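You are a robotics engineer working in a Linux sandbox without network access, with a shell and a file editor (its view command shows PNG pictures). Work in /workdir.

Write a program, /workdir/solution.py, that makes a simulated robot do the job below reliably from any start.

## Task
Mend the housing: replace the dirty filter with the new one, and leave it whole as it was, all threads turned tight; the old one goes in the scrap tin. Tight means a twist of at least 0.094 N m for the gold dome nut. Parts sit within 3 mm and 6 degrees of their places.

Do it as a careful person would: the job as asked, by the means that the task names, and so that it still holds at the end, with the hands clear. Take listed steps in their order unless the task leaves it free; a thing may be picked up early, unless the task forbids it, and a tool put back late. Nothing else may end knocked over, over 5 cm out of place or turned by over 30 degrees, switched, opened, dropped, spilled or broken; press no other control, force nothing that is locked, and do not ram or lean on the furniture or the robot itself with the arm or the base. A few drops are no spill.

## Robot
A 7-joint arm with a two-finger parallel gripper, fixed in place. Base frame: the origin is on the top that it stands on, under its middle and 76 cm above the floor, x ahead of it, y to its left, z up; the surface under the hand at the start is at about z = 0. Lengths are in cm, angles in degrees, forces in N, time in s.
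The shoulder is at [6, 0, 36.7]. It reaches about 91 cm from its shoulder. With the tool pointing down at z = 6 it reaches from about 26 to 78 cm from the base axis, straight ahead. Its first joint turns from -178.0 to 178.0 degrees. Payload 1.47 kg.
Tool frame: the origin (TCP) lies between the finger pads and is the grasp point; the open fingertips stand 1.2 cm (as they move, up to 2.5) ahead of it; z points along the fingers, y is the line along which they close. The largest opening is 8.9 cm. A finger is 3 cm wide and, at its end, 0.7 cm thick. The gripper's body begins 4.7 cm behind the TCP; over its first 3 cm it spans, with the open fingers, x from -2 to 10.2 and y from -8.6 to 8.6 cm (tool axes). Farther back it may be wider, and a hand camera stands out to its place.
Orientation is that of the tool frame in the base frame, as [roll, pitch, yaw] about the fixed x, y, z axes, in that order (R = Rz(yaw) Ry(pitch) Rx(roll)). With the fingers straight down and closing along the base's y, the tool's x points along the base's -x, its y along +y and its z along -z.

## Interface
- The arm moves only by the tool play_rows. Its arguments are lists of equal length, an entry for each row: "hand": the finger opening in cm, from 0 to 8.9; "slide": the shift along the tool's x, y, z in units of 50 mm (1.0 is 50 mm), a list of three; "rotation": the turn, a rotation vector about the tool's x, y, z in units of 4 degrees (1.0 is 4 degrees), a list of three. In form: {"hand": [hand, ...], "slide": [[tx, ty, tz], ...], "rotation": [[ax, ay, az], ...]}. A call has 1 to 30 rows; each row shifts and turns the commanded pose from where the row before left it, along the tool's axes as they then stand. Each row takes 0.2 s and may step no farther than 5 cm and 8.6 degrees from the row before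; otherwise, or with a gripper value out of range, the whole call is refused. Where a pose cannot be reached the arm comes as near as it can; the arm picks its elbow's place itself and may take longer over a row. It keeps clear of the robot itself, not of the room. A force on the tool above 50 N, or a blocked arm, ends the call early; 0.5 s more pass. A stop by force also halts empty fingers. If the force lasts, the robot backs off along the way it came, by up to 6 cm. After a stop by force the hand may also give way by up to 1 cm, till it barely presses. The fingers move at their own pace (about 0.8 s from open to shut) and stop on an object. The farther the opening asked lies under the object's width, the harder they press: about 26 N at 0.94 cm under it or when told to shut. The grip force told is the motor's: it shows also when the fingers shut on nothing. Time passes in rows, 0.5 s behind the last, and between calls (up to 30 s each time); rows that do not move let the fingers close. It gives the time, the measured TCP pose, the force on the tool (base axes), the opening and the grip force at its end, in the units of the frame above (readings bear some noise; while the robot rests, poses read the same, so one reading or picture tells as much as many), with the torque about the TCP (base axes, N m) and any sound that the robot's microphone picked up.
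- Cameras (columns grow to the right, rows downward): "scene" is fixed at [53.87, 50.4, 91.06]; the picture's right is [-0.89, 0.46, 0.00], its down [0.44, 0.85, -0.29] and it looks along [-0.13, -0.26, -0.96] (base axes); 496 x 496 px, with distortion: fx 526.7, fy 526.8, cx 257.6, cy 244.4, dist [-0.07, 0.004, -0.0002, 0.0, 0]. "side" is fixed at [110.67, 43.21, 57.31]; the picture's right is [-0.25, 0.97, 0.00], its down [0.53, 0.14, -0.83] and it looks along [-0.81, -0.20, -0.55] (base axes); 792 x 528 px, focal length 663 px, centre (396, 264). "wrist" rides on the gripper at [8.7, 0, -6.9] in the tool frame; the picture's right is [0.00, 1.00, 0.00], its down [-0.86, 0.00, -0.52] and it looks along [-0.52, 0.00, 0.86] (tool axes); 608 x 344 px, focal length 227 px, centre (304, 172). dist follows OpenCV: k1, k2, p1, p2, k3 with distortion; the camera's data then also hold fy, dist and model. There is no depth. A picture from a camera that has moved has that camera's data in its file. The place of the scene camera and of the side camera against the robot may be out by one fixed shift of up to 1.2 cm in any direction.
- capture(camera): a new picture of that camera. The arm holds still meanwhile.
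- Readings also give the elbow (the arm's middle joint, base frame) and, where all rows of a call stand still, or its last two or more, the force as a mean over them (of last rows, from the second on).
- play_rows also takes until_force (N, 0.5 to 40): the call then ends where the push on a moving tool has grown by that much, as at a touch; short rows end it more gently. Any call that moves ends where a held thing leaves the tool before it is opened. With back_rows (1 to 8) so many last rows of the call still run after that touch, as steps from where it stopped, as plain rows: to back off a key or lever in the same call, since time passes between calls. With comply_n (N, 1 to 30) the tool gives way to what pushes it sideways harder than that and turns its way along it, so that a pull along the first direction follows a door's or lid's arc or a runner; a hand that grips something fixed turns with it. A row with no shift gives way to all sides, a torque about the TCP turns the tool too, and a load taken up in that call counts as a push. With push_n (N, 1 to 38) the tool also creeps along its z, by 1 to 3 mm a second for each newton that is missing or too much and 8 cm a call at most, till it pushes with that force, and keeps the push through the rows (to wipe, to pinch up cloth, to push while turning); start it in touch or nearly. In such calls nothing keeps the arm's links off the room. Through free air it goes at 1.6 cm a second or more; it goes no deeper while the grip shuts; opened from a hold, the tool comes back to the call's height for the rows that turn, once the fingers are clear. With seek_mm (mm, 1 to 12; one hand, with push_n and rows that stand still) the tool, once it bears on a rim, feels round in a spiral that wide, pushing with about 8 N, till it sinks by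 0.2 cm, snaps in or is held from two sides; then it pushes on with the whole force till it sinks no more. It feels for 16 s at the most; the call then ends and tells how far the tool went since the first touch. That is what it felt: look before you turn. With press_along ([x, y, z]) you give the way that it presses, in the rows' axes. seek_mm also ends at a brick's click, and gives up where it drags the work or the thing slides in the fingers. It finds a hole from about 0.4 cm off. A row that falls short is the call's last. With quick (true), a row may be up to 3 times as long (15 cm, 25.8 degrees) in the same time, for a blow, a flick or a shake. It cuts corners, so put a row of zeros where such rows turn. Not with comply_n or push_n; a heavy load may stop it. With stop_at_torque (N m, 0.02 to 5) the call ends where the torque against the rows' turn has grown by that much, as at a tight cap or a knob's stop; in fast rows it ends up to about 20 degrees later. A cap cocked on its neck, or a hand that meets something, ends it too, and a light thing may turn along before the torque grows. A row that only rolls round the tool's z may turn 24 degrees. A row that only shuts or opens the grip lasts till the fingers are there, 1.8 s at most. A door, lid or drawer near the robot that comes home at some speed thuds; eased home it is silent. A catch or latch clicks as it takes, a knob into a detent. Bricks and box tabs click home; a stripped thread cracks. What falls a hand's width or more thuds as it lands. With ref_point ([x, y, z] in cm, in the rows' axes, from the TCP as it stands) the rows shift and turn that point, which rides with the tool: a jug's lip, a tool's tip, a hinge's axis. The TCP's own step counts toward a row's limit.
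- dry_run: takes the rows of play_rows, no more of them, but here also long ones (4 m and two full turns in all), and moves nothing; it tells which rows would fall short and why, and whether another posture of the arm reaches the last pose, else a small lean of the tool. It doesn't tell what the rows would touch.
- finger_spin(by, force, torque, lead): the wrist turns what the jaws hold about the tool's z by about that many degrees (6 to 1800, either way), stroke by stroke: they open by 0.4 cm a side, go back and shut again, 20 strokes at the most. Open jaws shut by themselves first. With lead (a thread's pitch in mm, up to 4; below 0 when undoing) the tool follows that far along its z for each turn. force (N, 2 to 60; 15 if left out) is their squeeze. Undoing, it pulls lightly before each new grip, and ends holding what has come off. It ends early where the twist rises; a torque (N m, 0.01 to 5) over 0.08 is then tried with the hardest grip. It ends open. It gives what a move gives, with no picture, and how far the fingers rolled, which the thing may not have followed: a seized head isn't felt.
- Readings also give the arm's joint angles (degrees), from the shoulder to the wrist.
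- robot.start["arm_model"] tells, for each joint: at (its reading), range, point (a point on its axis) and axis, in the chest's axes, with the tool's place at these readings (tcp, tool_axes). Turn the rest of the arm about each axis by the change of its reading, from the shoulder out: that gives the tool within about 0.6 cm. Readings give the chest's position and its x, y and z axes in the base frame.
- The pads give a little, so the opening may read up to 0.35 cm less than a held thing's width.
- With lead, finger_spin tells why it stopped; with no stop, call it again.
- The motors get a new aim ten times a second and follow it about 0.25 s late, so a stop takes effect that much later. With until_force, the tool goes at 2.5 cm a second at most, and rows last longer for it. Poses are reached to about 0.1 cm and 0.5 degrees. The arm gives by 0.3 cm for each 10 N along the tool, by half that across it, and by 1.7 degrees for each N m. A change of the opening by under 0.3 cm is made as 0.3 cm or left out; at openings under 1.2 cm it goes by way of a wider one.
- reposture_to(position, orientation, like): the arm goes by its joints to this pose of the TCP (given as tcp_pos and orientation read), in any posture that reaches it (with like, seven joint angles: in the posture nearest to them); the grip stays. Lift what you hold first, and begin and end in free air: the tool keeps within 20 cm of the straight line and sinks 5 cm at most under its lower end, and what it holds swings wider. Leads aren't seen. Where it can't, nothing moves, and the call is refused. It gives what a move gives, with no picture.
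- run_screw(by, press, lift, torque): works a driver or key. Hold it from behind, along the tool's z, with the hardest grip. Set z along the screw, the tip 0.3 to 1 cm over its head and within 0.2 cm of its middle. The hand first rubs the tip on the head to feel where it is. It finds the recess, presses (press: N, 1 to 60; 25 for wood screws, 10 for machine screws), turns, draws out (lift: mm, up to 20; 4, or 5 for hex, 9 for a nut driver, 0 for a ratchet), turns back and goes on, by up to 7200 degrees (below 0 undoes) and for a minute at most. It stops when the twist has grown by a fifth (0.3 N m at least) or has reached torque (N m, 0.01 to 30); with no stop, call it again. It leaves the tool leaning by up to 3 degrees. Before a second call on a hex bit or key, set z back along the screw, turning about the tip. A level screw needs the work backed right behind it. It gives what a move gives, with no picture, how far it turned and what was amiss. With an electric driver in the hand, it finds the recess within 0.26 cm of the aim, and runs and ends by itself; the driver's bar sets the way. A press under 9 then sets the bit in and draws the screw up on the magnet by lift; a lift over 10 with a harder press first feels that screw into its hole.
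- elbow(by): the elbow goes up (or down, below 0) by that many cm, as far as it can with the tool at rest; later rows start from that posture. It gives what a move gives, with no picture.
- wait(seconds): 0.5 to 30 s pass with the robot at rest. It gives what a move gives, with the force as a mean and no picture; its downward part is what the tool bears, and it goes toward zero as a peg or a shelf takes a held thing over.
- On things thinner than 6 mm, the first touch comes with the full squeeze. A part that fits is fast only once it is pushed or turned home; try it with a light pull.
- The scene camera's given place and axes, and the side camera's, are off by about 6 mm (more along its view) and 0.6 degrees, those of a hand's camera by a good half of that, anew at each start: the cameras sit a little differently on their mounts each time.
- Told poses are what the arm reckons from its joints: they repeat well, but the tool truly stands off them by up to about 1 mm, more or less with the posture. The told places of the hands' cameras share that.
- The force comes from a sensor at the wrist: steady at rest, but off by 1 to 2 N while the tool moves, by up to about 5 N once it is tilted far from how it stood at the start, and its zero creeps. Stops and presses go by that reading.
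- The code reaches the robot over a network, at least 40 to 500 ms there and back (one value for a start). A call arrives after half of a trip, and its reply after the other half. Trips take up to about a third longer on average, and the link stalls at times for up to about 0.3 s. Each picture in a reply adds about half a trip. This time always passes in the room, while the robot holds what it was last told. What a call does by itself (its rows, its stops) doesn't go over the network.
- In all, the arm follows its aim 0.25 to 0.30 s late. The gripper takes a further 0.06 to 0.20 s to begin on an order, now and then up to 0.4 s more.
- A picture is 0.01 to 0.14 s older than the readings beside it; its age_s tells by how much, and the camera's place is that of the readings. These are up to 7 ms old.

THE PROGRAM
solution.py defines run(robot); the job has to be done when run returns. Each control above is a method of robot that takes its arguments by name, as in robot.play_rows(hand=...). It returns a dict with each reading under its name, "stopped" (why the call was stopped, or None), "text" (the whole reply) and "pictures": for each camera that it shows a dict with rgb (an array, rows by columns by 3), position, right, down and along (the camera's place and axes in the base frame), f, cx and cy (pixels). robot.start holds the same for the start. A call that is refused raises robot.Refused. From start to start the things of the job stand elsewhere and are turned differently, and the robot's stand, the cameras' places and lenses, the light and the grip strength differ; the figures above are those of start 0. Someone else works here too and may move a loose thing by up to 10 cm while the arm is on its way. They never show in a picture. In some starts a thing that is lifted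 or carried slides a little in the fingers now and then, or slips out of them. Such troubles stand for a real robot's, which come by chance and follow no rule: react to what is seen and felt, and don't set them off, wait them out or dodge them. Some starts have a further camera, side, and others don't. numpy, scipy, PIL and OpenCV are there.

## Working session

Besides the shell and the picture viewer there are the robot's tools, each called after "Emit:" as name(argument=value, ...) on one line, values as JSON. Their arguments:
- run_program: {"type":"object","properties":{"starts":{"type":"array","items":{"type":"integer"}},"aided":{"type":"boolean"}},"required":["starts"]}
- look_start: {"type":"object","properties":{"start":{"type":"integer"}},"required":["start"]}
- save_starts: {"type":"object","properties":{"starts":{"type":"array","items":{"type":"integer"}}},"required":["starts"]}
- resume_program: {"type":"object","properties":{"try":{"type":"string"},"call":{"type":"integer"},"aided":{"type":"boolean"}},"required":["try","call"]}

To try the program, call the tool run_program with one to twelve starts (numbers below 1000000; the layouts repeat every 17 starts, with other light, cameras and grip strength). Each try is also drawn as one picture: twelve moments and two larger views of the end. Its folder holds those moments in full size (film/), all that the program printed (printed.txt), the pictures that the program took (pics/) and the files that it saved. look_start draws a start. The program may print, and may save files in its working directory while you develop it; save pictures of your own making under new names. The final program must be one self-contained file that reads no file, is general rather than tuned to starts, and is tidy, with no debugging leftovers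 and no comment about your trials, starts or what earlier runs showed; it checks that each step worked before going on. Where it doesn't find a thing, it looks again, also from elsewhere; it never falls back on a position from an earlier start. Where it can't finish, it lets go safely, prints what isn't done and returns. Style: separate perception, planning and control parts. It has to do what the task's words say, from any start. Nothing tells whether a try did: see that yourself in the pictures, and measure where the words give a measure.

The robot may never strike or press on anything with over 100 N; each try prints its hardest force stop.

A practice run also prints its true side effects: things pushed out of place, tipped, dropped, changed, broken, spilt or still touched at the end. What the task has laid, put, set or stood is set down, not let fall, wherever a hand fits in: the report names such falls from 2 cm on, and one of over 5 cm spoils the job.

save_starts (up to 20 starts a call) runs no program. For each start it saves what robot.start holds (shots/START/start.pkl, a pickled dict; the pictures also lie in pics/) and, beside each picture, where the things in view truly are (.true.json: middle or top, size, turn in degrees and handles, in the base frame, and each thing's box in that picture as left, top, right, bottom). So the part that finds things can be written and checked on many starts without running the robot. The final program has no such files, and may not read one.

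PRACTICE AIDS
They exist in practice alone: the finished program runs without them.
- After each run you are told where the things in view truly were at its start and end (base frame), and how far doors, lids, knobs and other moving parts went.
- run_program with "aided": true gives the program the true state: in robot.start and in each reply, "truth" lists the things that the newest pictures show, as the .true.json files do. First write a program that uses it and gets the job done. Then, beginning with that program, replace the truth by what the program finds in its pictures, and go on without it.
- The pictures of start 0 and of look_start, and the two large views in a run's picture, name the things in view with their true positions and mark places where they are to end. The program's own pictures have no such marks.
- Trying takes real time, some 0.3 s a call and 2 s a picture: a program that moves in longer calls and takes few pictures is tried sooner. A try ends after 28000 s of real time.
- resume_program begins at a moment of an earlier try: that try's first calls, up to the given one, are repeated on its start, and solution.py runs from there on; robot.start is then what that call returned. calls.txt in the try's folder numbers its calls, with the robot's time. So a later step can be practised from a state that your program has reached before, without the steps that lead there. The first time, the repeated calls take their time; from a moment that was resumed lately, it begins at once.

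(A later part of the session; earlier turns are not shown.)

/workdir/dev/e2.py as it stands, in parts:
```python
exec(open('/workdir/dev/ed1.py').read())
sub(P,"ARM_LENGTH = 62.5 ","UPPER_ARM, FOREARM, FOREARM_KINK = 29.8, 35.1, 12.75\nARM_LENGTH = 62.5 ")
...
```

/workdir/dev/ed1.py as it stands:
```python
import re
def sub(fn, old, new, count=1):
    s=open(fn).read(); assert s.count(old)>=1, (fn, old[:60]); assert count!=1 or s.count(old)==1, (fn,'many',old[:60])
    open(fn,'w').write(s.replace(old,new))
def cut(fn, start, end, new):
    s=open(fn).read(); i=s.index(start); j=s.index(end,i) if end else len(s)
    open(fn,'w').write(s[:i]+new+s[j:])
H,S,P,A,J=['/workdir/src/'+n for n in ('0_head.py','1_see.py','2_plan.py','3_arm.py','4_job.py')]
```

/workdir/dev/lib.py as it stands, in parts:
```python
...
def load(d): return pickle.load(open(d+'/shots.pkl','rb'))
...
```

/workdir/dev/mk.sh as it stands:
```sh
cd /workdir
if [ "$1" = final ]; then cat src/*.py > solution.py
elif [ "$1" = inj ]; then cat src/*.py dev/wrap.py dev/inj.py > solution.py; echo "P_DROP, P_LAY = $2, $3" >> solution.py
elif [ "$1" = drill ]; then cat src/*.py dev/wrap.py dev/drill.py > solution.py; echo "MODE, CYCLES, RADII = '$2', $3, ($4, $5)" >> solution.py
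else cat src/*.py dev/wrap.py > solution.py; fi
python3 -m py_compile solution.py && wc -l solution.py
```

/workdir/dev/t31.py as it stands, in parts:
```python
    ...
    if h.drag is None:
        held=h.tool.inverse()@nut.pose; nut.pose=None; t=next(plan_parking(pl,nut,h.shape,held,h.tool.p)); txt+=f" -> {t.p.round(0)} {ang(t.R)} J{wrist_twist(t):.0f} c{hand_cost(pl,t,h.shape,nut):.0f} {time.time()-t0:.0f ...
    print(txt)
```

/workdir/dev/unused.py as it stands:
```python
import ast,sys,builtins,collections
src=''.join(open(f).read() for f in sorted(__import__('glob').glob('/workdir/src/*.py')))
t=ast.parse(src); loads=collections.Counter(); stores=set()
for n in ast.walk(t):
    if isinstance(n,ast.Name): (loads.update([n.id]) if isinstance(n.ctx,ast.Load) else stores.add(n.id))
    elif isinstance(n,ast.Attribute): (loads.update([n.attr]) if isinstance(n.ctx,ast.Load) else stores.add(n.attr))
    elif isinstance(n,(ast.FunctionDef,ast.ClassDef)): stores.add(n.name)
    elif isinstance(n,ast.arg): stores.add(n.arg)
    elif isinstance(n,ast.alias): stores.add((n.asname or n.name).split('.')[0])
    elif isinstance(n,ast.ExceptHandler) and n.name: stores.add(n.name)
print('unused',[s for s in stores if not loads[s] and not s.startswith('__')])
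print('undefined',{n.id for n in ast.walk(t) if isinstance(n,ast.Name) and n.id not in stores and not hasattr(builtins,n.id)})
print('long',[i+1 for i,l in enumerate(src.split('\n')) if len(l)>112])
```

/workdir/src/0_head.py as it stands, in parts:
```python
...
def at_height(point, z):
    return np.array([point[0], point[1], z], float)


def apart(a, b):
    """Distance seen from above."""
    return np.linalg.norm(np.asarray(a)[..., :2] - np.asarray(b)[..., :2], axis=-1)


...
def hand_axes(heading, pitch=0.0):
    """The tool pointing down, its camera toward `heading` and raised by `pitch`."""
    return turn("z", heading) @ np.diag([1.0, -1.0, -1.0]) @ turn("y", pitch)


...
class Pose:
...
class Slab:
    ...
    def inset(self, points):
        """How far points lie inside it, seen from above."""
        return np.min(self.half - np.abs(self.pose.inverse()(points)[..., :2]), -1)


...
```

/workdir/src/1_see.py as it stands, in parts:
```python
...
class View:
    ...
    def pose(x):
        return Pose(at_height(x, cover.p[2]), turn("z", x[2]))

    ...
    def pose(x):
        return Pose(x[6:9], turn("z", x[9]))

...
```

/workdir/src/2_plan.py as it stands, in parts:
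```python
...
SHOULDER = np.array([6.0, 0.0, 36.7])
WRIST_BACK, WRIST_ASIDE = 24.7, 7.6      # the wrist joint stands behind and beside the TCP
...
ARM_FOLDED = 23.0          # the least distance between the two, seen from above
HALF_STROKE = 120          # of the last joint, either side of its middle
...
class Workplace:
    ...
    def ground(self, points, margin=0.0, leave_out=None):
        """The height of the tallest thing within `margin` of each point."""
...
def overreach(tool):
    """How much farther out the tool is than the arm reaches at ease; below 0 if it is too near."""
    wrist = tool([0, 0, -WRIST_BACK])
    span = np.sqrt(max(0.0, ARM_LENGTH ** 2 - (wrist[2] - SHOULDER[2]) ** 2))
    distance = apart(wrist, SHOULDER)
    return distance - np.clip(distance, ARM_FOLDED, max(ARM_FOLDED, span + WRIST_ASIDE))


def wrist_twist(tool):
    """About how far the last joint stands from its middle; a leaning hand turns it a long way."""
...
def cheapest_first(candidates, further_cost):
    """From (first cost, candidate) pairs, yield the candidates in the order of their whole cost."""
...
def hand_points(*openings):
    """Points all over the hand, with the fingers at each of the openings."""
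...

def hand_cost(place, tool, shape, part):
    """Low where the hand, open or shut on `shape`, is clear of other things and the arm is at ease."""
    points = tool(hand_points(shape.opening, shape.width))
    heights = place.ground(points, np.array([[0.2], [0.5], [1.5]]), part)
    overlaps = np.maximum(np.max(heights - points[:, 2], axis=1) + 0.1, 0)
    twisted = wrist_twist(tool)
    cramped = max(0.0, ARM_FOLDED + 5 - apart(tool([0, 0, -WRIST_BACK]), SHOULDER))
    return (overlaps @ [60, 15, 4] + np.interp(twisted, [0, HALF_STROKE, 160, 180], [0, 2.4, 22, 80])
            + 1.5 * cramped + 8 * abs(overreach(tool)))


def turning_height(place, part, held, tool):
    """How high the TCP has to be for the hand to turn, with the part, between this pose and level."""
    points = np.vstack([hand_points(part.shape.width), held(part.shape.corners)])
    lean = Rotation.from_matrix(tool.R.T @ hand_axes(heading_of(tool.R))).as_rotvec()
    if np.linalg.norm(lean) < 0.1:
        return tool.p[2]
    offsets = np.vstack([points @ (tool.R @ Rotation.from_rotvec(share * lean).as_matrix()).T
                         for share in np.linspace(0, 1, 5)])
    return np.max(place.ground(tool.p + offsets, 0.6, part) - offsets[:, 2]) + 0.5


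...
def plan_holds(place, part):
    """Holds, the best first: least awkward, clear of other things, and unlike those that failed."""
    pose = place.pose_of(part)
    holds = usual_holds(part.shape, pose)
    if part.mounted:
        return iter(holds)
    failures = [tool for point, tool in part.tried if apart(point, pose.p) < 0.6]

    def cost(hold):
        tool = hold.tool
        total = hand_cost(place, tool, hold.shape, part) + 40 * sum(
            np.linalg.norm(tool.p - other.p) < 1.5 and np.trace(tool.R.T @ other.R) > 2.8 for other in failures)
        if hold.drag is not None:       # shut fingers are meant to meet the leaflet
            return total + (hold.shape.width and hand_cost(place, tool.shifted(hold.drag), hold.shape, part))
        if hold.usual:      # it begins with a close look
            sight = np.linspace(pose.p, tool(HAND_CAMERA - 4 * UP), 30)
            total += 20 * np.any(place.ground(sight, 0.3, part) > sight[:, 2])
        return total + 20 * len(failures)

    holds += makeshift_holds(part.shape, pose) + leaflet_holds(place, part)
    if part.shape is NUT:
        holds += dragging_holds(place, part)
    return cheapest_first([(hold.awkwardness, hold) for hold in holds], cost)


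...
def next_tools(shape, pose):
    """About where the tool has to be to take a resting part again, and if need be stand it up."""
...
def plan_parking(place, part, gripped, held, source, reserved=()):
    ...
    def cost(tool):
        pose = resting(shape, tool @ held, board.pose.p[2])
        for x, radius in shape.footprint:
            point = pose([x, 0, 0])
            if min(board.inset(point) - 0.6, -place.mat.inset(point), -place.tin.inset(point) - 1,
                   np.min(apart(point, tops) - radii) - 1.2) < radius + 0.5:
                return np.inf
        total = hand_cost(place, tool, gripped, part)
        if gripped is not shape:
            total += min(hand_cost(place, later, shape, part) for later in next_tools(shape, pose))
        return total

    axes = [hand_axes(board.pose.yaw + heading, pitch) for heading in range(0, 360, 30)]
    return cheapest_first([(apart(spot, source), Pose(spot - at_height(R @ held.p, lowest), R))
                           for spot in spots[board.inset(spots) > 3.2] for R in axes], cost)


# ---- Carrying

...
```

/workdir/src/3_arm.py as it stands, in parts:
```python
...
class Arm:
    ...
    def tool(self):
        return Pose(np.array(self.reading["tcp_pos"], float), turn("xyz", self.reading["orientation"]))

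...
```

```bash
cd /workdir && cat > dev/e40.py <<'EOF'
exec(open('/workdir/dev/ed1.py').read())
cut(P,'def hand_cost(','def turning_height(','''def arm_cost(tool):
    """Low where the arm is at ease with the tool in this pose."""
    cramped = max(0.0, ARM_FOLDED + 5 - apart(tool([0, 0, -WRIST_BACK]), SHOULDER))
    return (np.interp(wrist_twist(tool), [0, HALF_STROKE, 160, 180], [0, 2.4, 22, 80])
            + 1.5 * cramped + 8 * abs(overreach(tool)))


def hand_cost(place, tool, shape, part):
    """Low where the hand, open or shut on `shape`, is clear of all things but the part."""
    points = tool(hand_points(shape.opening, shape.width))
    heights = place.ground(points, np.array([[0.2], [0.5], [1.5]]), part)
    return np.maximum(np.max(heights - points[:, 2], axis=1) + 0.1, 0) @ [60, 15, 4]


''')
sub(P,'''    return cheapest_first([(hold.awkwardness, hold) for hold in holds], cost)''','''    return cheapest_first([(hold.awkwardness + arm_cost(hold.tool), hold) for hold in holds], cost)''')
sub(P,'''        total = hand_cost(place, tool, gripped, part)
        if gripped is not shape:
            total += min(hand_cost(place, later, shape, part) for later in next_tools(shape, pose))
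        return total

    axes = [hand_axes(board.pose.yaw + heading, pitch) for heading in range(0, 360, 30)]
    return cheapest_first([(apart(spot, source), Pose(spot - at_height(R @ held.p, lowest), R))
                           for spot in spots[board.inset(spots) > 3.2] for R in axes], cost)
''','''        total = hand_cost(place, tool, gripped, part)
        if gripped is not shape:
            later = sorted(next_tools(shape, pose), key=arm_cost)[:3]
            total += min(arm_cost(other) + hand_cost(place, other, shape, part) for other in later)
        return total

    axes = [hand_axes(board.pose.yaw + heading, pitch) for heading in range(0, 360, 30)]
    tools = [(spot, Pose(spot - at_height(R @ held.p, lowest), R))
             for spot in spots[board.inset(spots) > 3.2] for R in axes]
    return cheapest_first([(apart(spot, source) + arm_cost(tool), tool) for spot, tool in tools], cost)
''')
EOF
python3 dev/e40.py && sh dev/mk.sh && cat dev/hx.py && sed -i 's/c{hand_cost(pl,t,h.shape,nut):.0f}/c{hand_cost(pl,t,h.shape,nut):.0f}+{arm_cost(t):.0f}/' dev/t31.py && sed -i '/^err=\[\]/,/^print(err/d' dev/t31.py && python3 -m cProfile -s cumtime dev/t31.py | head -40
```

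```text
1878 solution.py
# offline harness: a Job whose workplace is rebuilt from a logged picture
exec(open('/workdir/dev/lib.py').read())
import re
class _Rb:
    start=dict(width=8.9,tcp_pos=[40,0,30],orientation=[180,0,180]); Refused=Exception
def rebuild(d,k,S=None):
    S=S or load(d); job=Job(_Rb()); pl=job.place; m=S[-1]['mount']
    L=open(d+'/log.txt').read(); pre=L[:L.index(f' PIC {k} ')]
    cs=re.findall(r'cover \(array\(\[(.*?)\]\), (\S+)\)',L); c0=Pose(np.array(cs[0][0].split(','),float),turn('z',float(cs[0][1])))
    c=(re.findall(r'cover \(array\(\[(.*?)\]\), (\S+)\)',pre) or cs)[-1]; pl.cover=Pose(np.array(c[0].split(','),float),turn('z',float(c[1])))
    g=colour_gains(View(S[0]['pictures']['wrist'],m),c0); job.eyes.mount,job.eyes.gains=m,g
    V=[View(s['pictures']['wrist'],m,g) for s in S[:2]]
    pl.board=find_board(V[0],c0) or find_board(V[1],c0); pl.tin=find_tin(V[0],c0) or find_tin(V[1],c0); pl.leaflet=find_leaflet(V[1],pl.board); pl.mat=Slab(c0@Pose(MAT_MIDDLE),MAT_HALF)
    T={}
    for s in S[:k+2]:
        for n in ('nut','cap','new filter','dirty filter'):
            t=[t for t in tru(s,n)]
            if len(t)==(2 if n=='nut' else 1): T[n]=t
    for part,t in [(job.cap,T['cap'][0]),(job.new,T['new filter'][0]),(job.old,T.get('dirty filter',[None])[0])]+list(zip(job.nuts,sorted(T['nut'],key=lambda t:t['centre'][0]))):
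        part.truth=t
        if t is None: continue
        p=np.array(t['centre'],float); part.mounted=np.linalg.norm(p-pl.seat(part).p)<0.5 and t['tilt']<5; part.pose=None if part.mounted else Pose(p,turn('z',t['yaw']))
    if job.nuts[1].truth['centre'][2]<7 and job.nuts[0].truth['centre'][2]>7 and not job.nuts[0].mounted:
        a,b=job.nuts; a.pose,b.pose,a.truth,b.truth=b.pose,None,b.truth,a.truth; b.mounted=True
    return job,S,lambda i:View(S[i]['pictures']['wrist'],m,g)
CASES=[('026_start%d'%r,k,n) for r,k,n in [(138,32,'cap'),(149,19,'cap'),(141,30,'new'),(141,19,'cap'),(141,35,'cap'),(120,16,'cap'),(137,48,'cap'),(144,33,'cap'),(147,23,'new'),(147,18,'old'),(137,21,'old'),(137,30,'new'),(143,12,'nut'),(140,12,'nut'),(115,14,'nut'),(149,14,'nut'),(144,12,'nut'),(141,14,'nut'),(137,14,'nut'),(149,37,'new'),(138,27,'new')]]
def pick(job,n): return {'cap':job.cap,'new':job.new,'old':job.old}.get(n) or min((p for p in job.nuts if not p.mounted),key=lambda p:-p.truth['tilt']-1/apart(p.pose.p,job.place.cover.p))
(3.55, 1.66, 0.75) awk91 c116 w7.0 h0 r-0 p0 held[-0.7 -4.   2.3] [0.  2.6 0. ] 6s
(4, -1.75, 0.9) awk91 c95 w7.0 h-15 r12 p0 held[-0.7  4.1  2.4] [-0.7 -2.5  0. ] 7s
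(3, 2, 0.75) awk91 c74 w7.0 h30 r-12 p0 held[-0.7  3.7  2.2] [-1.3  2.3  0. ] 6s
(4.3, -1.5, 0.75) awk88 c119 w7.0 h15 r12 p0 held[0.  4.  2.2] [ 0.7 -2.5  0. ] 5s
(3, -12.4, -2.07) awk40 c20 w0.0 h90 r-0 p0 held[0.2 4.5 3.7] [-0.  -2.6 -0. ] 1s
(3, -12.4, -1.92) awk40 c20 w0.0 h90 r-0 p0 held[0.2 4.5 3.6] [-0.  -2.6 -0. ] 2s
(-8, -4, -0.87) awk33 c14 w1.3 h10 r15 p0 held[0.4 0.  2.2] None 1s -> [40. 30.  4.] h-90 r-0 p62 J159 c8+21 4s
(-14, 6, -0.87) awk26 c2 w1.3 h120 r-0 p0 held[0.3 0.  2. ] None 0s -> [33. 30.  4.] h-60 r-0 p62 J163 c8+30 3s
         10560476 function calls (10544148 primitive calls) in 37.252 seconds

   Ordered by: cumulative time

   ncalls  tottime  percall  cumtime  percall filename:lineno(function)
    525/1    0.016    0.000   37.298   37.298 {built-in method builtins.exec}
        1    0.015    0.015   37.298   37.298 t31.py:1(<module>)
       92    0.000    0.000   28.334    0.308 {built-in method builtins.next}
       20    0.043    0.002   28.333    1.417 2_plan.py:167(cheapest_first)
     9993    0.393    0.000   27.324    0.003 2_plan.py:211(hand_cost)
    10385    5.595    0.001   26.761    0.003 2_plan.py:84(ground)
     7123    0.063    0.000   25.202    0.004 2_plan.py:301(cost)
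   339577    5.595    0.000   15.244    0.000 0_head.py:42(apart)
   409202    2.514    0.000    9.906    0.000 _linalg.py:2623(norm)
   444462    8.715    0.000    8.715    0.000 {method 'reduce' of 'numpy.ufunc' objects}
    23205    0.138    0.000    6.423    0.000 2_plan.py:204(arm_cost)
    23207    1.818    0.000    5.081    0.000 2_plan.py:124(wrist_twist)
        8    0.013    0.002    4.263    0.533 2_plan.py:293(plan_holds)
    36710    0.746    0.000    3.282    0.000 0_head.py:100(inset)
        2    0.047    0.024    3.094    1.547 2_plan.py:347(plan_parking)
    10387    0.459    0.000    3.077    0.000 2_plan.py:73(cylinders)
     1851    0.018    0.000    3.062    0.002 2_plan.py:355(cost)
       72    0.005    0.000    2.749    0.038 __init__.py:1(<module>)
   353993    2.050    0.000    2.265    0.000 0_head.py:73(__call__)
    92828    0.115    0.000    1.973    0.000 2_plan.py:112(outward)
    48772    0.132    0.000    1.925    0.000 fromnumeric.py:69(_wrapreduction)
    38579    0.059    0.000    1.882    0.000 fromnumeric.py:3190(min)
    12145    0.004    0.000    1.863    0.000 {built-in method builtins.min}
      844    0.002    0.000    1.859    0.002 2_plan.py:365(<genexpr>)
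   113560    1.322    0.000    1.831    0.000 0_head.py:26(turn)
   176397    0.286    0.000    1.291    0.000 fromnumeric.py:2241(clip)
        1    0.001    0.001    1.056    1.056 <string>:1(<module>)
```

```bash
cd /workdir && sh dev/mk.sh drill nut 4 0.7 3.0 && python3 dev/unused.py
```

```text
1923 solution.py
unused ['_']
undefined set()
long [444, 848, 1198, 1401, 1474, 1792]
```

Emit:
run_program(starts=[1,2,4,5], aided=true)

```text
start 1: the program ran to its end; ended at 854 s after 486 calls; force stops 0; side effects: none; picture: runs/032_start1/film.png
truly, at the start (base frame, cm): new filter middle [28.2, 21.6, 3.2], turned -158.0 degrees; filter housing cap middle [41.2, 19.0, 6.6], turned 180.0 degrees; gold dome nut middle [44.8, 19.0, 8.2], turned 180.0 degrees; gold dome nut middle [37.6, 19.0, 8.2], turned 180.0 degrees; scrap top [64.3, 24.0, 1.6], turned 180.0 degrees; filter parts board middle [44.0, 20.0, 0.7], turned 180.0 degrees; engine side cover middle [47.4, 19.0, 4.9], turned 180.0 degrees; filter leaflet middle [44.0, -4.0, 13.3], turned 180.0 degrees
truly, at the end (base frame, cm): new filter middle [28.2, 21.6, 3.2], turned -158.0 degrees; filter housing cap middle [41.2, 19.0, 6.6], turned 180.0 degrees; gold dome nut middle [41.5, 27.8, 2.0], turned 179.0 degrees; gold dome nut middle [37.5, 19.0, 8.2], turned 180.0 degrees; scrap top [64.3, 24.0, 1.6], turned 180.0 degrees; filter parts board middle [44.0, 20.0, 0.7], turned 180.0 degrees; engine side cover middle [47.4, 19.0, 4.9], turned 180.0 degrees; scrap tin middle [64.3, 24.0, 2.7], turned 180.0 degrees; filter leaflet middle [44.0, -4.0, 13.3], turned 180.0 degrees
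truly, parts that move: main bearing ring turns from 0 (shut) to 360 (open) degrees: 0 at the start, 0 to 0 on the way, 0 at the end; connecting rod turns from 0 (shut) to 360 (open) degrees: 0 at the start, 0 to 0 on the way, 0 at the end
#0 call 114 drop from [ 3.4 -1.1  9. ] -> ['[  0.8 -10.1  -0.8] t90']
Beginning again, as -.
   hold nut at [  0.8 -10.1  -0.9] t90 awk33 c15 w1.3 h77 r15 p0 
#1 call 191 drop from [3.6 1.9 8.8] -> ['[3.7 1.9 1.1] t0']
Beginning again, as -.
   drag nut at [3.6 2.  0.9] t0 awk91 c44 w7.0 h15 r-12 p0 [-0.7  2.5]
   drag nut at [3.6 2.  0.9] t0 awk91 c44 w7.0 h-165 r12 p0 [-0.7  2.5]
   drag nut at [3.4 2.7 0.8] t90 awk91 c15 w7.0 h30 r-12 p0 [-1.3  2.3]
   hold nut at [3.  3.  1.4] t15 awk30 c22 w1.3 h62 r9 p0 
   hold nut at [ 0.   8.6 -0.9] t90 awk33 c0 w1.3 h62 r-0 p0 
Beginning again, as the nut slipped out of the fingers.
   hold nut at [ 0.8 12.3 -0.9] t90 awk26 c2 w1.3 h-91 r0 p0 
Beginning again, as the nut slipped out of the fingers.
#3 call 431 drop from [2.8 2.9 8.8] -> ['[2.7 2.8 1.1] t0']
Beginning again, as -.
   hold nut at [2.6 2.8 0.9] t0 awk33 c22 w1.3 h62 r-0 p0 
drill done

start 2: the program ran to its end; ended at 1242 s after 645 calls; force stops 0; side effects: of nut is still touched; picture: runs/032_start2/film.png
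truly, at the start (base frame, cm): new filter middle [30.3, 24.8, 3.2], turned -52.0 degrees; filter housing cap middle [41.2, 19.0, 6.6], turned 180.0 degrees; gold dome nut middle [44.8, 19.0, 8.2], turned 180.0 degrees; gold dome nut middle [37.6, 19.0, 8.2], turned 180.0 degrees; scrap top [64.3, 24.0, 1.6], turned 180.0 degrees; engine side cover middle [47.4, 19.0, 4.9], turned 180.0 degrees; filter leaflet middle [44.7, -3.4, 13.3], turned 179.0 degrees; filter parts board middle [44.0, 20.0, 0.7], turned 180.0 degrees; scrap tin middle [64.3, 24.0, 2.7], turned 180.0 degrees
truly, at the end (base frame, cm): new filter middle [30.4, 24.8, 3.2], turned -54.0 degrees; filter housing cap middle [41.5, 18.4, 6.6], turned 177.0 degrees; gold dome nut middle [45.1, 18.3, 8.2], turned 178.0 degrees; gold dome nut middle [38.7, 16.6, 3.7], turned 36.0 degrees; scrap top [64.3, 24.0, 1.6], turned 180.0 degrees; engine side cover middle [47.7, 18.2, 4.9], turned 177.0 degrees; filter parts board middle [44.0, 20.0, 0.7], turned 180.0 degrees; filter leaflet middle [44.7, -3.4, 13.3], turned 179.0 degrees; scrap tin middle [64.3, 24.0, 2.7], turned 180.0 degrees; crankshaft middle [47.6, -28.2, 12.3], turned 180.0 degrees; flywheel rotor middle [47.6, -28.2, 2.6], turned 180.0 degrees; connecting rod middle [43.9, -29.1, 9.1], turned to 0.0 degrees (shut 0.0, open 360.0)
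truly, parts that move: connecting rod turns from 0 (shut) to 360 (open) degrees: 0 at the start, 0 to 0 on the way, 0 at the end
#0 call 113 drop from [-2.6  1.8  8.8] -> ['[-8.2  4.9 -0.8] t90']
Beginning again, as -.
   drag nut at [-8.2  5.  -0.9] t90 awk88 c57 w7.0 h90 r12 p0 [2.6 0. ]
   hold nut at [-7.   5.1 -0.9] t90 awk35 c24 w1.3 h-159 r0 p-18 
Beginning again, as the hand met something.
   drag nut at [-7.   5.1 -0.9] t90 awk79 c12 w7.0 h150 r-0 p0 [1.3 2.3]
   hold nut at [-6.7  6.3 -0.9] t90 awk35 c2 w1.3 h-162 r0 p-18 
   hold nut at [-4.6  8.9 -0.9] t90 awk29 c2 w1.3 h-69 r-0 p0 
#1 call 279 drop from [-3.6  1.9  8.8] -> ['[-3.6  2.   1.1] t0']
Beginning again, as -.
   drag nut at [-3.6  2.   0.9] t0 awk91 c17 w7.0 h-15 r-0 p0 [0.7 2.5]
   hold nut at [-5.2  5.9 -0.7] t90 awk33 c17 w1.3 h-52 r-0 p0 
#2 call 374 drop from [-3.2 -1.5  9.1] -> ['[-2.7 -2.1  1. ] t90']
Beginning again, as -.
   drag nut at [ 4.9 -1.   2.6] t95 awk91 c61 w7.0 h30 r12 p0 [ 1.3 -2.3]
   drag nut at [ 3.3 -1.7  1.4] t92 awk91 c66 w7.0 h0 r12 p0 [-0.  -2.6]
   drag nut at [ 3.7 -1.5  1.4] t95 awk91 c85 w7.0 h-165 r-12 p0 [ 0.7 -2.5]
   drag nut at [ 3.5 -1.6  1.5] t95 awk91 c84 w7.0 h165 r-0 p0 [-0.7 -2.5]
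   hold nut at [ 3.5 -1.   1.8] t91 awk40 c254 w1.3 h-87 r-30 p65 
Beginning again, as the hand met something.
   drag nut at [ 3.5 -1.7  1.4] t95 awk91 c85 w7.0 h-15 r-0 p0 [-0.7 -2.5]
   drag nut at [ 3.6 -1.5  1.8] t97 awk91 c224 w7.0 h15 r12 p0 [ 0.7 -2.5]
   drag nut at [ 3.5 -1.4  2. ] t15 awk91 c203 w7.0 h-15 r12 p0 [-0.7 -2.5]
   drag nut at [ 3.6 -1.6  1.5] t95 awk91 c83 w7.0 h-180 r-0 p0 [-0.  -2.6]
   drag nut at [ 3.6 -1.1  1.8] t91 awk76 c322 w7.0 h15 r-0 p0 [ 0.7 -2.5]
Beginning again, as the hand met something.
   drag nut at [ 3.7 -1.3  2.3] t16 awk88 c272 w7.0 h30 r12 p0 [ 1.3 -2.3]
Beginning again, as the hand met something.
   drag nut at [ 3.5 -1.2  1.6] t87 awk76 c344 w7.0 h15 r12 p0 [ 0.7 -2.5]
Beginning again, as the hand met something.
   drag nut at [ 3.5 -1.1  1.8] t88 awk85 c329 w7.0 h-15 r-0 p0 [-0.7 -2.5]
Beginning again, as the hand met something.
FAILED the nut is not in its place after 14 attempts

start 4: the program ran to its end; ended at 962 s after 505 calls; force stops 0; side effects: none; picture: runs/032_start4/film.png
truly, at the start (base frame, cm): new filter middle [33.0, 25.4, 3.2], turned -91.0 degrees; filter housing cap middle [41.2, 19.0, 6.6], turned 180.0 degrees; gold dome nut middle [44.8, 19.0, 8.2], turned 180.0 degrees; gold dome nut middle [37.6, 19.0, 8.2], turned 180.0 degrees; scrap top [64.3, 24.0, 1.6], turned 180.0 degrees; filter leaflet middle [44.0, -4.0, 13.3], turned 180.0 degrees; engine side cover middle [47.4, 19.0, 4.9], turned 180.0 degrees; filter parts board middle [44.0, 20.0, 0.7], turned 180.0 degrees; scrap tin middle [64.3, 24.0, 2.7], turned 180.0 degrees
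truly, at the end (base frame, cm): new filter middle [33.0, 25.4, 3.2], turned -91.0 degrees; filter housing cap middle [41.2, 18.9, 6.6], turned -180.0 degrees; gold dome nut middle [41.5, 27.8, 2.0], turned 121.0 degrees; gold dome nut middle [37.6, 18.8, 8.2], turned -180.0 degrees; scrap top [64.3, 24.0, 1.6], turned 180.0 degrees; filter parts board middle [44.0, 20.0, 0.7], turned 180.0 degrees; engine side cover middle [47.4, 18.9, 4.9], turned -180.0 degrees; scrap tin middle [64.3, 24.0, 2.7], turned 180.0 degrees; filter leaflet middle [44.0, -4.0, 13.3], turned 180.0 degrees
#0 call 108 drop from [5.9 1.6 8.8] -> ['[-1.  11.7 -0.8] t90']
Beginning again, as -.
   hold nut at [-0.5 11.7 -0.1] t13 awk25 c0 w1.3 h19 r2 p0 
Beginning again, as the fingers did not close on the nut.
   hold nut at [-0.8 11.6 -0.9] t90 awk26 c2 w1.3 h-41 r-0 p0 
#1 call 208 drop from [3.2 1.4 9.1] -> ['[ 0.8 10.6 -0.8] t90']
Beginning again, as -.
   hold nut at [ 0.8 10.4 -0.9] t90 awk46 c1 w1.3 h65 r-0 p0 
Beginning again, as the fingers did not close on the nut.
   hold nut at [-2.2 10.2 -0.9] t90 awk46 c1 w1.3 h66 r-0 p0 
Beginning again, as the nut slipped out of the fingers.
   hold nut at [-12.   11.3  -0.9] t90 awk26 c0 w1.3 h-42 r-0 p0 
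#2 call 331 drop from [4.1 0.6 9. ] -> ['[4.3 2.8 1. ] t90']
Beginning again, as -.
   drag nut at [4.3 2.8 0.8] t90 awk91 c14 w7.0 h-15 r-12 p0 [0.7 2.5]
   drag nut at [4.2 3.  1.4] t9 awk76 c14 w7.0 h15 r-12 p0 [-0.7  2.5]
   hold nut at [ 2.9  7.4 -0.7] t90 awk33 c11 w1.3 h-77 r-0 p0 
#3 call 446 drop from [4.3 0.5 9.1] -> ['[ 1.4  9.2 -0.8] t90']
Beginning again, as -.
   hold nut at [ 1.4  9.1 -0.9] t90 awk33 c14 w1.3 h-57 r-15 p0 
drill done

start 5: the program ran to its end; ended at 1162 s after 628 calls; force stops 0; side effects: none; picture: runs/032_start5/film.png
truly, at the start (base frame, cm): new filter middle [31.2, 11.2, 3.2], turned 100.0 degrees; filter housing cap middle [41.2, 19.0, 6.6], turned 180.0 degrees; gold dome nut middle [44.8, 19.0, 8.2], turned 180.0 degrees; gold dome nut middle [37.6, 19.0, 8.2], turned 180.0 degrees; scrap top [64.3, 24.0, 1.6], turned 180.0 degrees; filter leaflet middle [44.0, -4.0, 13.3], turned 180.0 degrees; main bearing ring middle [47.6, -28.2, 12.6], turned to 0.0 degrees (shut 0.0, open 360.0); crankshaft middle [47.6, -28.2, 12.3], turned 180.0 degrees; connecting rod middle [43.9, -29.1, 9.1], turned to 0.0 degrees (shut 0.0, open 360.0); flywheel rotor middle [47.6, -28.2, 2.6], turned 180.0 degrees; cylinder head middle [64.3, -26.7, 4.6], turned 177.0 degrees; engine side cover middle [47.4, 19.0, 4.9], turned 180.0 degrees; clutch bolt middle [41.4, -38.1, 4.4], turned -170.0 degrees; clutch bolt middle [37.8, -38.7, 4.4], turned -170.0 degrees; worn clutch spring middle [41.4, -38.1, 2.9], turned -170.0 degrees; crumpled paper wrapper middle [56.3, -35.1, 1.2], its own corners [[59.1, -33.4, 1.6], [53.5, -33.1, 0.6], [53.5, -36.6, 0.9], [58.7, -37.0, 2.2]], 66% lying open
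truly, at the end (base frame, cm): new filter middle [31.2, 11.2, 3.2], turned 100.0 degrees; filter housing cap middle [41.1, 18.9, 6.6], turned -180.0 degrees; gold dome nut middle [41.2, 27.8, 2.0], turned -59.0 degrees; gold dome nut middle [37.5, 18.8, 8.2], turned -174.0 degrees; scrap top [64.3, 24.0, 1.6], turned 180.0 degrees; filter parts board middle [44.0, 20.0, 0.7], turned 180.0 degrees; engine side cover middle [47.3, 18.9, 4.9], turned -180.0 degrees; scrap tin middle [64.3, 24.0, 2.7], turned 180.0 degrees; filter leaflet middle [44.0, -4.0, 13.3], turned 180.0 degrees
truly, parts that move: main bearing ring turns from 0 (shut) to 360 (open) degrees: 0 at the start, 0 to 0 on the way, 0 at the end; connecting rod turns from 0 (shut) to 360 (open) degrees: 0 at the start, 0 to 0 on the way, 0 at the end; lifter bearing ring turns from 0 (shut) to 360 (open) degrees: 0 at the start, 0 to 0 on the way, 0 at the end
#0 call 114 drop from [2.9 1.1 9. ] -> ['[3.2 1.7 1.1] t90']
Beginning again, as -.
   drag nut at [3.2 1.7 0.8] t90 awk91 c85 w7.0 h30 r-12 p0 [-1.3  2.3]
   drag nut at [2.8 2.  0.8] t90 awk91 c223 w7.0 h-45 r-12 p0 [1.8 1.8]
   drag nut at [3.  2.1 0.8] t90 awk85 c85 w7.0 h-150 r12 p0 [-1.3  2.3]
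   hold nut at [2.3 3.1 0.8] t90 awk39 c64 w1.3 h-143 r30 p0 
Beginning again, as the hand met something.
   drag nut at [2.3 3.  0.8] t90 awk91 c37 w7.0 h-30 r-12 p0 [1.3 2.3]
   hold nut at [3.2 4.5 0.8] t90 awk49 c7 w1.3 h37 r-0 p0 
   hold nut at [ 2.9  8.9 -0.9] t90 awk30 c1 w1.3 h-58 r-0 p0 
#1 call 327 drop from [1.9 1.5 8.8] -> []
Beginning again, as -.
#2 call 376 drop from [ 4.1 -0.8  9. ] -> ['[ 5.  -4.4  1.1] t90']
Beginning again, as -.
   hold nut at [ 4.8 -4.5  0.8] t90 awk29 c10 w1.3 h66 r0 p0 
#3 call 453 drop from [2.8 0.9 9.1] -> ['[2.9 2.2 1.1] t92']
Beginning again, as -.
   drag nut at [2.7 2.3 0.8] t90 awk91 c159 w7.0 h-45 r-12 p0 [1.8 1.8]
   drag nut at [3.5 2.4 0.8] t90 awk91 c39 w7.0 h-30 r-12 p0 [1.3 2.3]
   drag nut at [4.2 2.7 0.8] t90 awk91 c18 w7.0 h45 r-12 p0 [-1.8  1.8]
   drag nut at [4.4 2.6 0.8] t90 awk91 c14 w7.0 h-15 r-12 p0 [0.7 2.5]
   drag nut at [4.9 3.1 0.8] t90 awk91 c3 w7.0 h60 r-0 p0 [-2.3  1.3]
   drag nut at [5.1 3.  0.8] t90 awk91 c3 w7.0 h-120 r-0 p0 [-2.3  1.3]
   hold nut at [4.3 3.7 1.7] t1 awk35 c24 w1.3 h109 r1 p-18 
drill done
```

```bash
cd /workdir && cat dev/sh.sh && grep -n "PIC\|INJ\|fit nut" runs/032_start2/log.txt | awk -F: '{print $2":"$3}' | sed -n '/INJ 2/,$p' | cut -c1-200 | head -40
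```

```text
# usage: sh.sh run fromcall tocall [width]
grep -v "^   " /workdir/runs/$1/log.txt | awk -v a=$2 -v b=$3 '$1+0>=a && $1+0<=b' | awk '{ if ($2=="play") {$2=""; $3=substr($3,length($3)-26); $4=""}; print }' | sed -E 's/>move>follow//; s/ T -?0\.[0-9]+//; s/; the commanded.*//; s/PIC ([0-9]+) .*cap [^;]*;/PIC \1/; s/ ; cover.*//; s/: the force on the tool.*//; s/stopped in row/STOP/; s/out of reach, approached as far as the arm can/OOR/; s/, /,/g; s/stops so far[^|]*\|?//' | cut -c1-${4:-170}
INJ 2:
379 PIC 47 _drill>transfer>recover>check_bench>look new [30.4, 24.8, 3.2] y-54 t0 ; cap [41.1, 19.0, 6.6] y180 t0 ; nut [44.7, 19.0, 8.2] y-180 t0 ; nut [38.4, 16.9, 3.7] y39 t90 ; cover [47.3, 19.0, 
383 PIC 48 ransfer>recover>find>close_look>look_at>look new [30.4, 24.8, 3.2] y-54 t0 ; cap [41.1, 19.0, 6.6] y180 t0 ; nut [44.7, 19.0, 8.2] y-180 t0 ; nut [38.4, 16.9, 3.7] y39 t90 ; cover [47.3, 19
385 PIC 49 ransfer>recover>find>close_look>look_at>look new [30.4, 24.8, 3.2] y-54 t0 ; cap [41.1, 19.0, 6.6] y180 t0 ; nut [44.7, 19.0, 8.2] y-180 t0 ; nut [38.4, 16.9, 3.7] y39 t90 ; cover [47.3, 19
   fit nut 2 0.13 [36.05 19.14  8.27] y 4.4 t 7.6 from [37.47 19.    8.18]:
   fit nut 2 0.04 [37.16 19.15  9.92] y 2.5 t 4.1 from [37.47 19.    8.88]:
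   fit nut 2 0.27 [46.46 17.53  3.51] y 144.7 t 88.2 from [46.38 17.45  3.45]:
   fit nut 2 0.27 [46.48 17.51  3.45] y 129.2 t 90.0 from [46.46 17.53  3.45]:
   fit nut 2 0.31 [46.54 17.4   3.87] y -147.0 t 90.7 from [46.53 17.3   3.45]:
   fit nut 2 0.29 [46.7  17.26  3.45] y -175.7 t 90.0 from [46.54 17.4   3.45]:
   fit nut 2 0.29 [46.43 17.57  3.45] y -20.9 t 91.1 from [46.38 17.6   3.45]:
   fit nut 2 0.28 [46.44 17.56  3.45] y 72.2 t 90.0 from [46.43 17.57  3.45]:
   fit nut 2 0.29 [46.66 17.28  3.94] y 20.5 t 4.5 from [46.53 17.3   3.6 ]:
   fit nut 2 0.28 [46.77 17.14  3.6 ] y 20.5 t 0.0 from [46.66 17.28  3.6 ]:
   fit nut 2 0.68 [44.62 19.03  8.16] y 31.2 t 0.9 from [44.73 18.95  9.77]:
   fit nut 2 0.24 [27.11 24.69  1.05] y -29.0 t 95.2 from [26.28 25.4   1.83]:
   fit nut 2 0.18 [27.32 27.78  1.48] y -69.1 t 91.9 from [27.78 27.65  1.83]:
   fit nut 2 0.17 [27.4  27.61  1.83] y -173.8 t 90.0 from [27.32 27.78  1.83]:
   fit nut 2 0.32 [30.7  26.05  1.53] y 17.0 t 5.8 from [29.58 26.6   1.98]:
   fit nut 2 0.29 [46.64 17.32  4.05] y 19.8 t 3.9 from [46.7  17.26  5.3 ]:
   fit nut 2 0.28 [46.77 17.14  3.6 ] y 20.5 t 0.0 from [46.64 17.32  3.6 ]:
   fit nut 2 0.34 [45.89 17.97  5.32] y 154.1 t 94.8 from [46.7  17.26  5.15]:
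   fit nut 2 0.29 [45.82 18.11  4.94] y -77.3 t 94.3 from [46.7  17.26  5.15]:
   fit nut 2 0.28 [46.44 17.63  4.16] y 1.1 t 88.3 from [46.7  17.26  5.15]:
   fit nut 2 0.32 [45.78 18.09  4.96] y 34.5 t 89.6 from [46.7  17.26  5.15]:
   fit nut 2 0.31 [45.7  18.    4.98] y 177.6 t 86.0 from [46.7  17.26  5.15]:
   fit nut 2 0.26 [46.23 17.41  4.05] y -105.1 t 87.7 from [46.7  17.26  5.15]:
   fit nut 2 0.26 [46.22 17.52  4.42] y -22.7 t 92.5 from [46.7  17.26  5.15]:
   fit nut 2 0.32 [45.81 17.76  4.82] y 80.0 t 97.5 from [46.7  17.26  5.15]:
   fit nut 2 0.31 [46.48 17.47  4.06] y 70.5 t 90.2 from [46.7  17.26  5.15]:
389 PIC 50 _drill>transfer>check_bench>look new [30.4, 24.8, 3.2] y-54 t0 ; cap [41.1, 19.0, 6.6] y180 t0 ; nut [44.7, 19.0, 8.2] y-180 t0 ; nut [38.4, 16.9, 3.7] y39 t90 ; cover [47.3, 19.0, 4.9] y18
   fit nut 1 0.64 [45.25 17.75  5.32] y 144.7 t 94.8 from [45.89 17.97  5.32]:
404 PIC 51 ansfer>drag_out>find>close_look>look_at>look new [30.4, 24.8, 3.2] y-54 t0 ; cap [41.1, 19.0, 6.6] y180 t0 ; nut [44.7, 19.0, 8.2] y-180 t0 ; nut [38.4, 16.9, 3.7] y39 t90 ; cover [47.3, 19
406 PIC 52 ansfer>drag_out>find>close_look>look_at>look new [30.4, 24.8, 3.2] y-54 t0 ; cap [41.1, 19.0, 6.6] y180 t0 ; nut [44.7, 19.0, 8.2] y-180 t0 ; nut [38.4, 16.9, 3.7] y39 t90 ; cover [47.3, 19
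   fit nut 2 0.21 [37.28 20.48  7.02] y -0.1 t 11.3 from [37.44 18.97  8.18]:
   fit nut 2 0.08 [36.82 18.79  9.39] y 4.1 t 3.3 from [37.44 18.97  8.88]:
   fit nut 2 0.36 [44.44 17.61  4.07] y 107.3 t 89.6 from [44.39 17.37  3.45]:
   fit nut 2 0.37 [44.41 17.29  4.13] y 95.7 t 91.8 from [44.39 17.07  3.45]:
   fit nut 2 0.33 [44.26 17.47  3.81] y -149.4 t 87.7 from [44.24 17.22  3.45]:
   fit nut 2 0.31 [44.28 17.4   3.45] y 105.5 t 90.0 from [44.26 17.47  3.45]:
```

```bash
cd /workdir && cat dev/lib.py && python3 - <<'EOF'
import pickle,numpy as np,cv2
S=pickle.load(open('runs/032_start2/shots.pkl','rb'))
im=np.vstack([np.hstack([S[i]['pictures']['wrist']['rgb'] for i in r]) for r in ((48,49),(50,51))])
cv2.imwrite('v/a.png',im[...,::-1])
EOF
```

```text
import glob,pickle
for _f in sorted(glob.glob('/workdir/src/*.py')): exec(compile(open(_f).read(),_f,'exec'))
def load(d): return pickle.load(open(d+'/shots.pkl','rb'))
def tru(s,n): return [t for t in s['truth'] if n in t['name']]
def draw(view,shape,pose,w=None,size=300,txt=''):
    P,_,o=visible_edges(shape,pose,view); uv=view.project(pose(P)); c=(uv.max(0)+uv.min(0))/2; w=w or (uv.max(0)-uv.min(0)).max()*0.7
    z=size/(2*w); M=np.array([[z,0,size/2-z*c[0]],[0,z,size/2-z*c[1]]])
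    im=cv2.warpAffine(view.picture['rgb'][:,:,::-1],M,(size,size),flags=cv2.INTER_CUBIC)
    for (u,v),k in zip(uv@M[:,:2].T+M[:,2],o): cv2.circle(im,(int(round(u)),int(round(v))),1,(0,255,0) if k else (0,0,255),-1)
    cv2.putText(im,txt,(3,14),0,0.45,(255,0,255),1); return im
def sheet(ims,cols,fn='/workdir/v/a.png'):
    ims=list(ims)
    while len(ims)%cols: ims.append(np.zeros_like(ims[0]))
    cv2.imwrite(fn,np.vstack([np.hstack(ims[i:i+cols]) for i in range(0,len(ims),cols)]))
```

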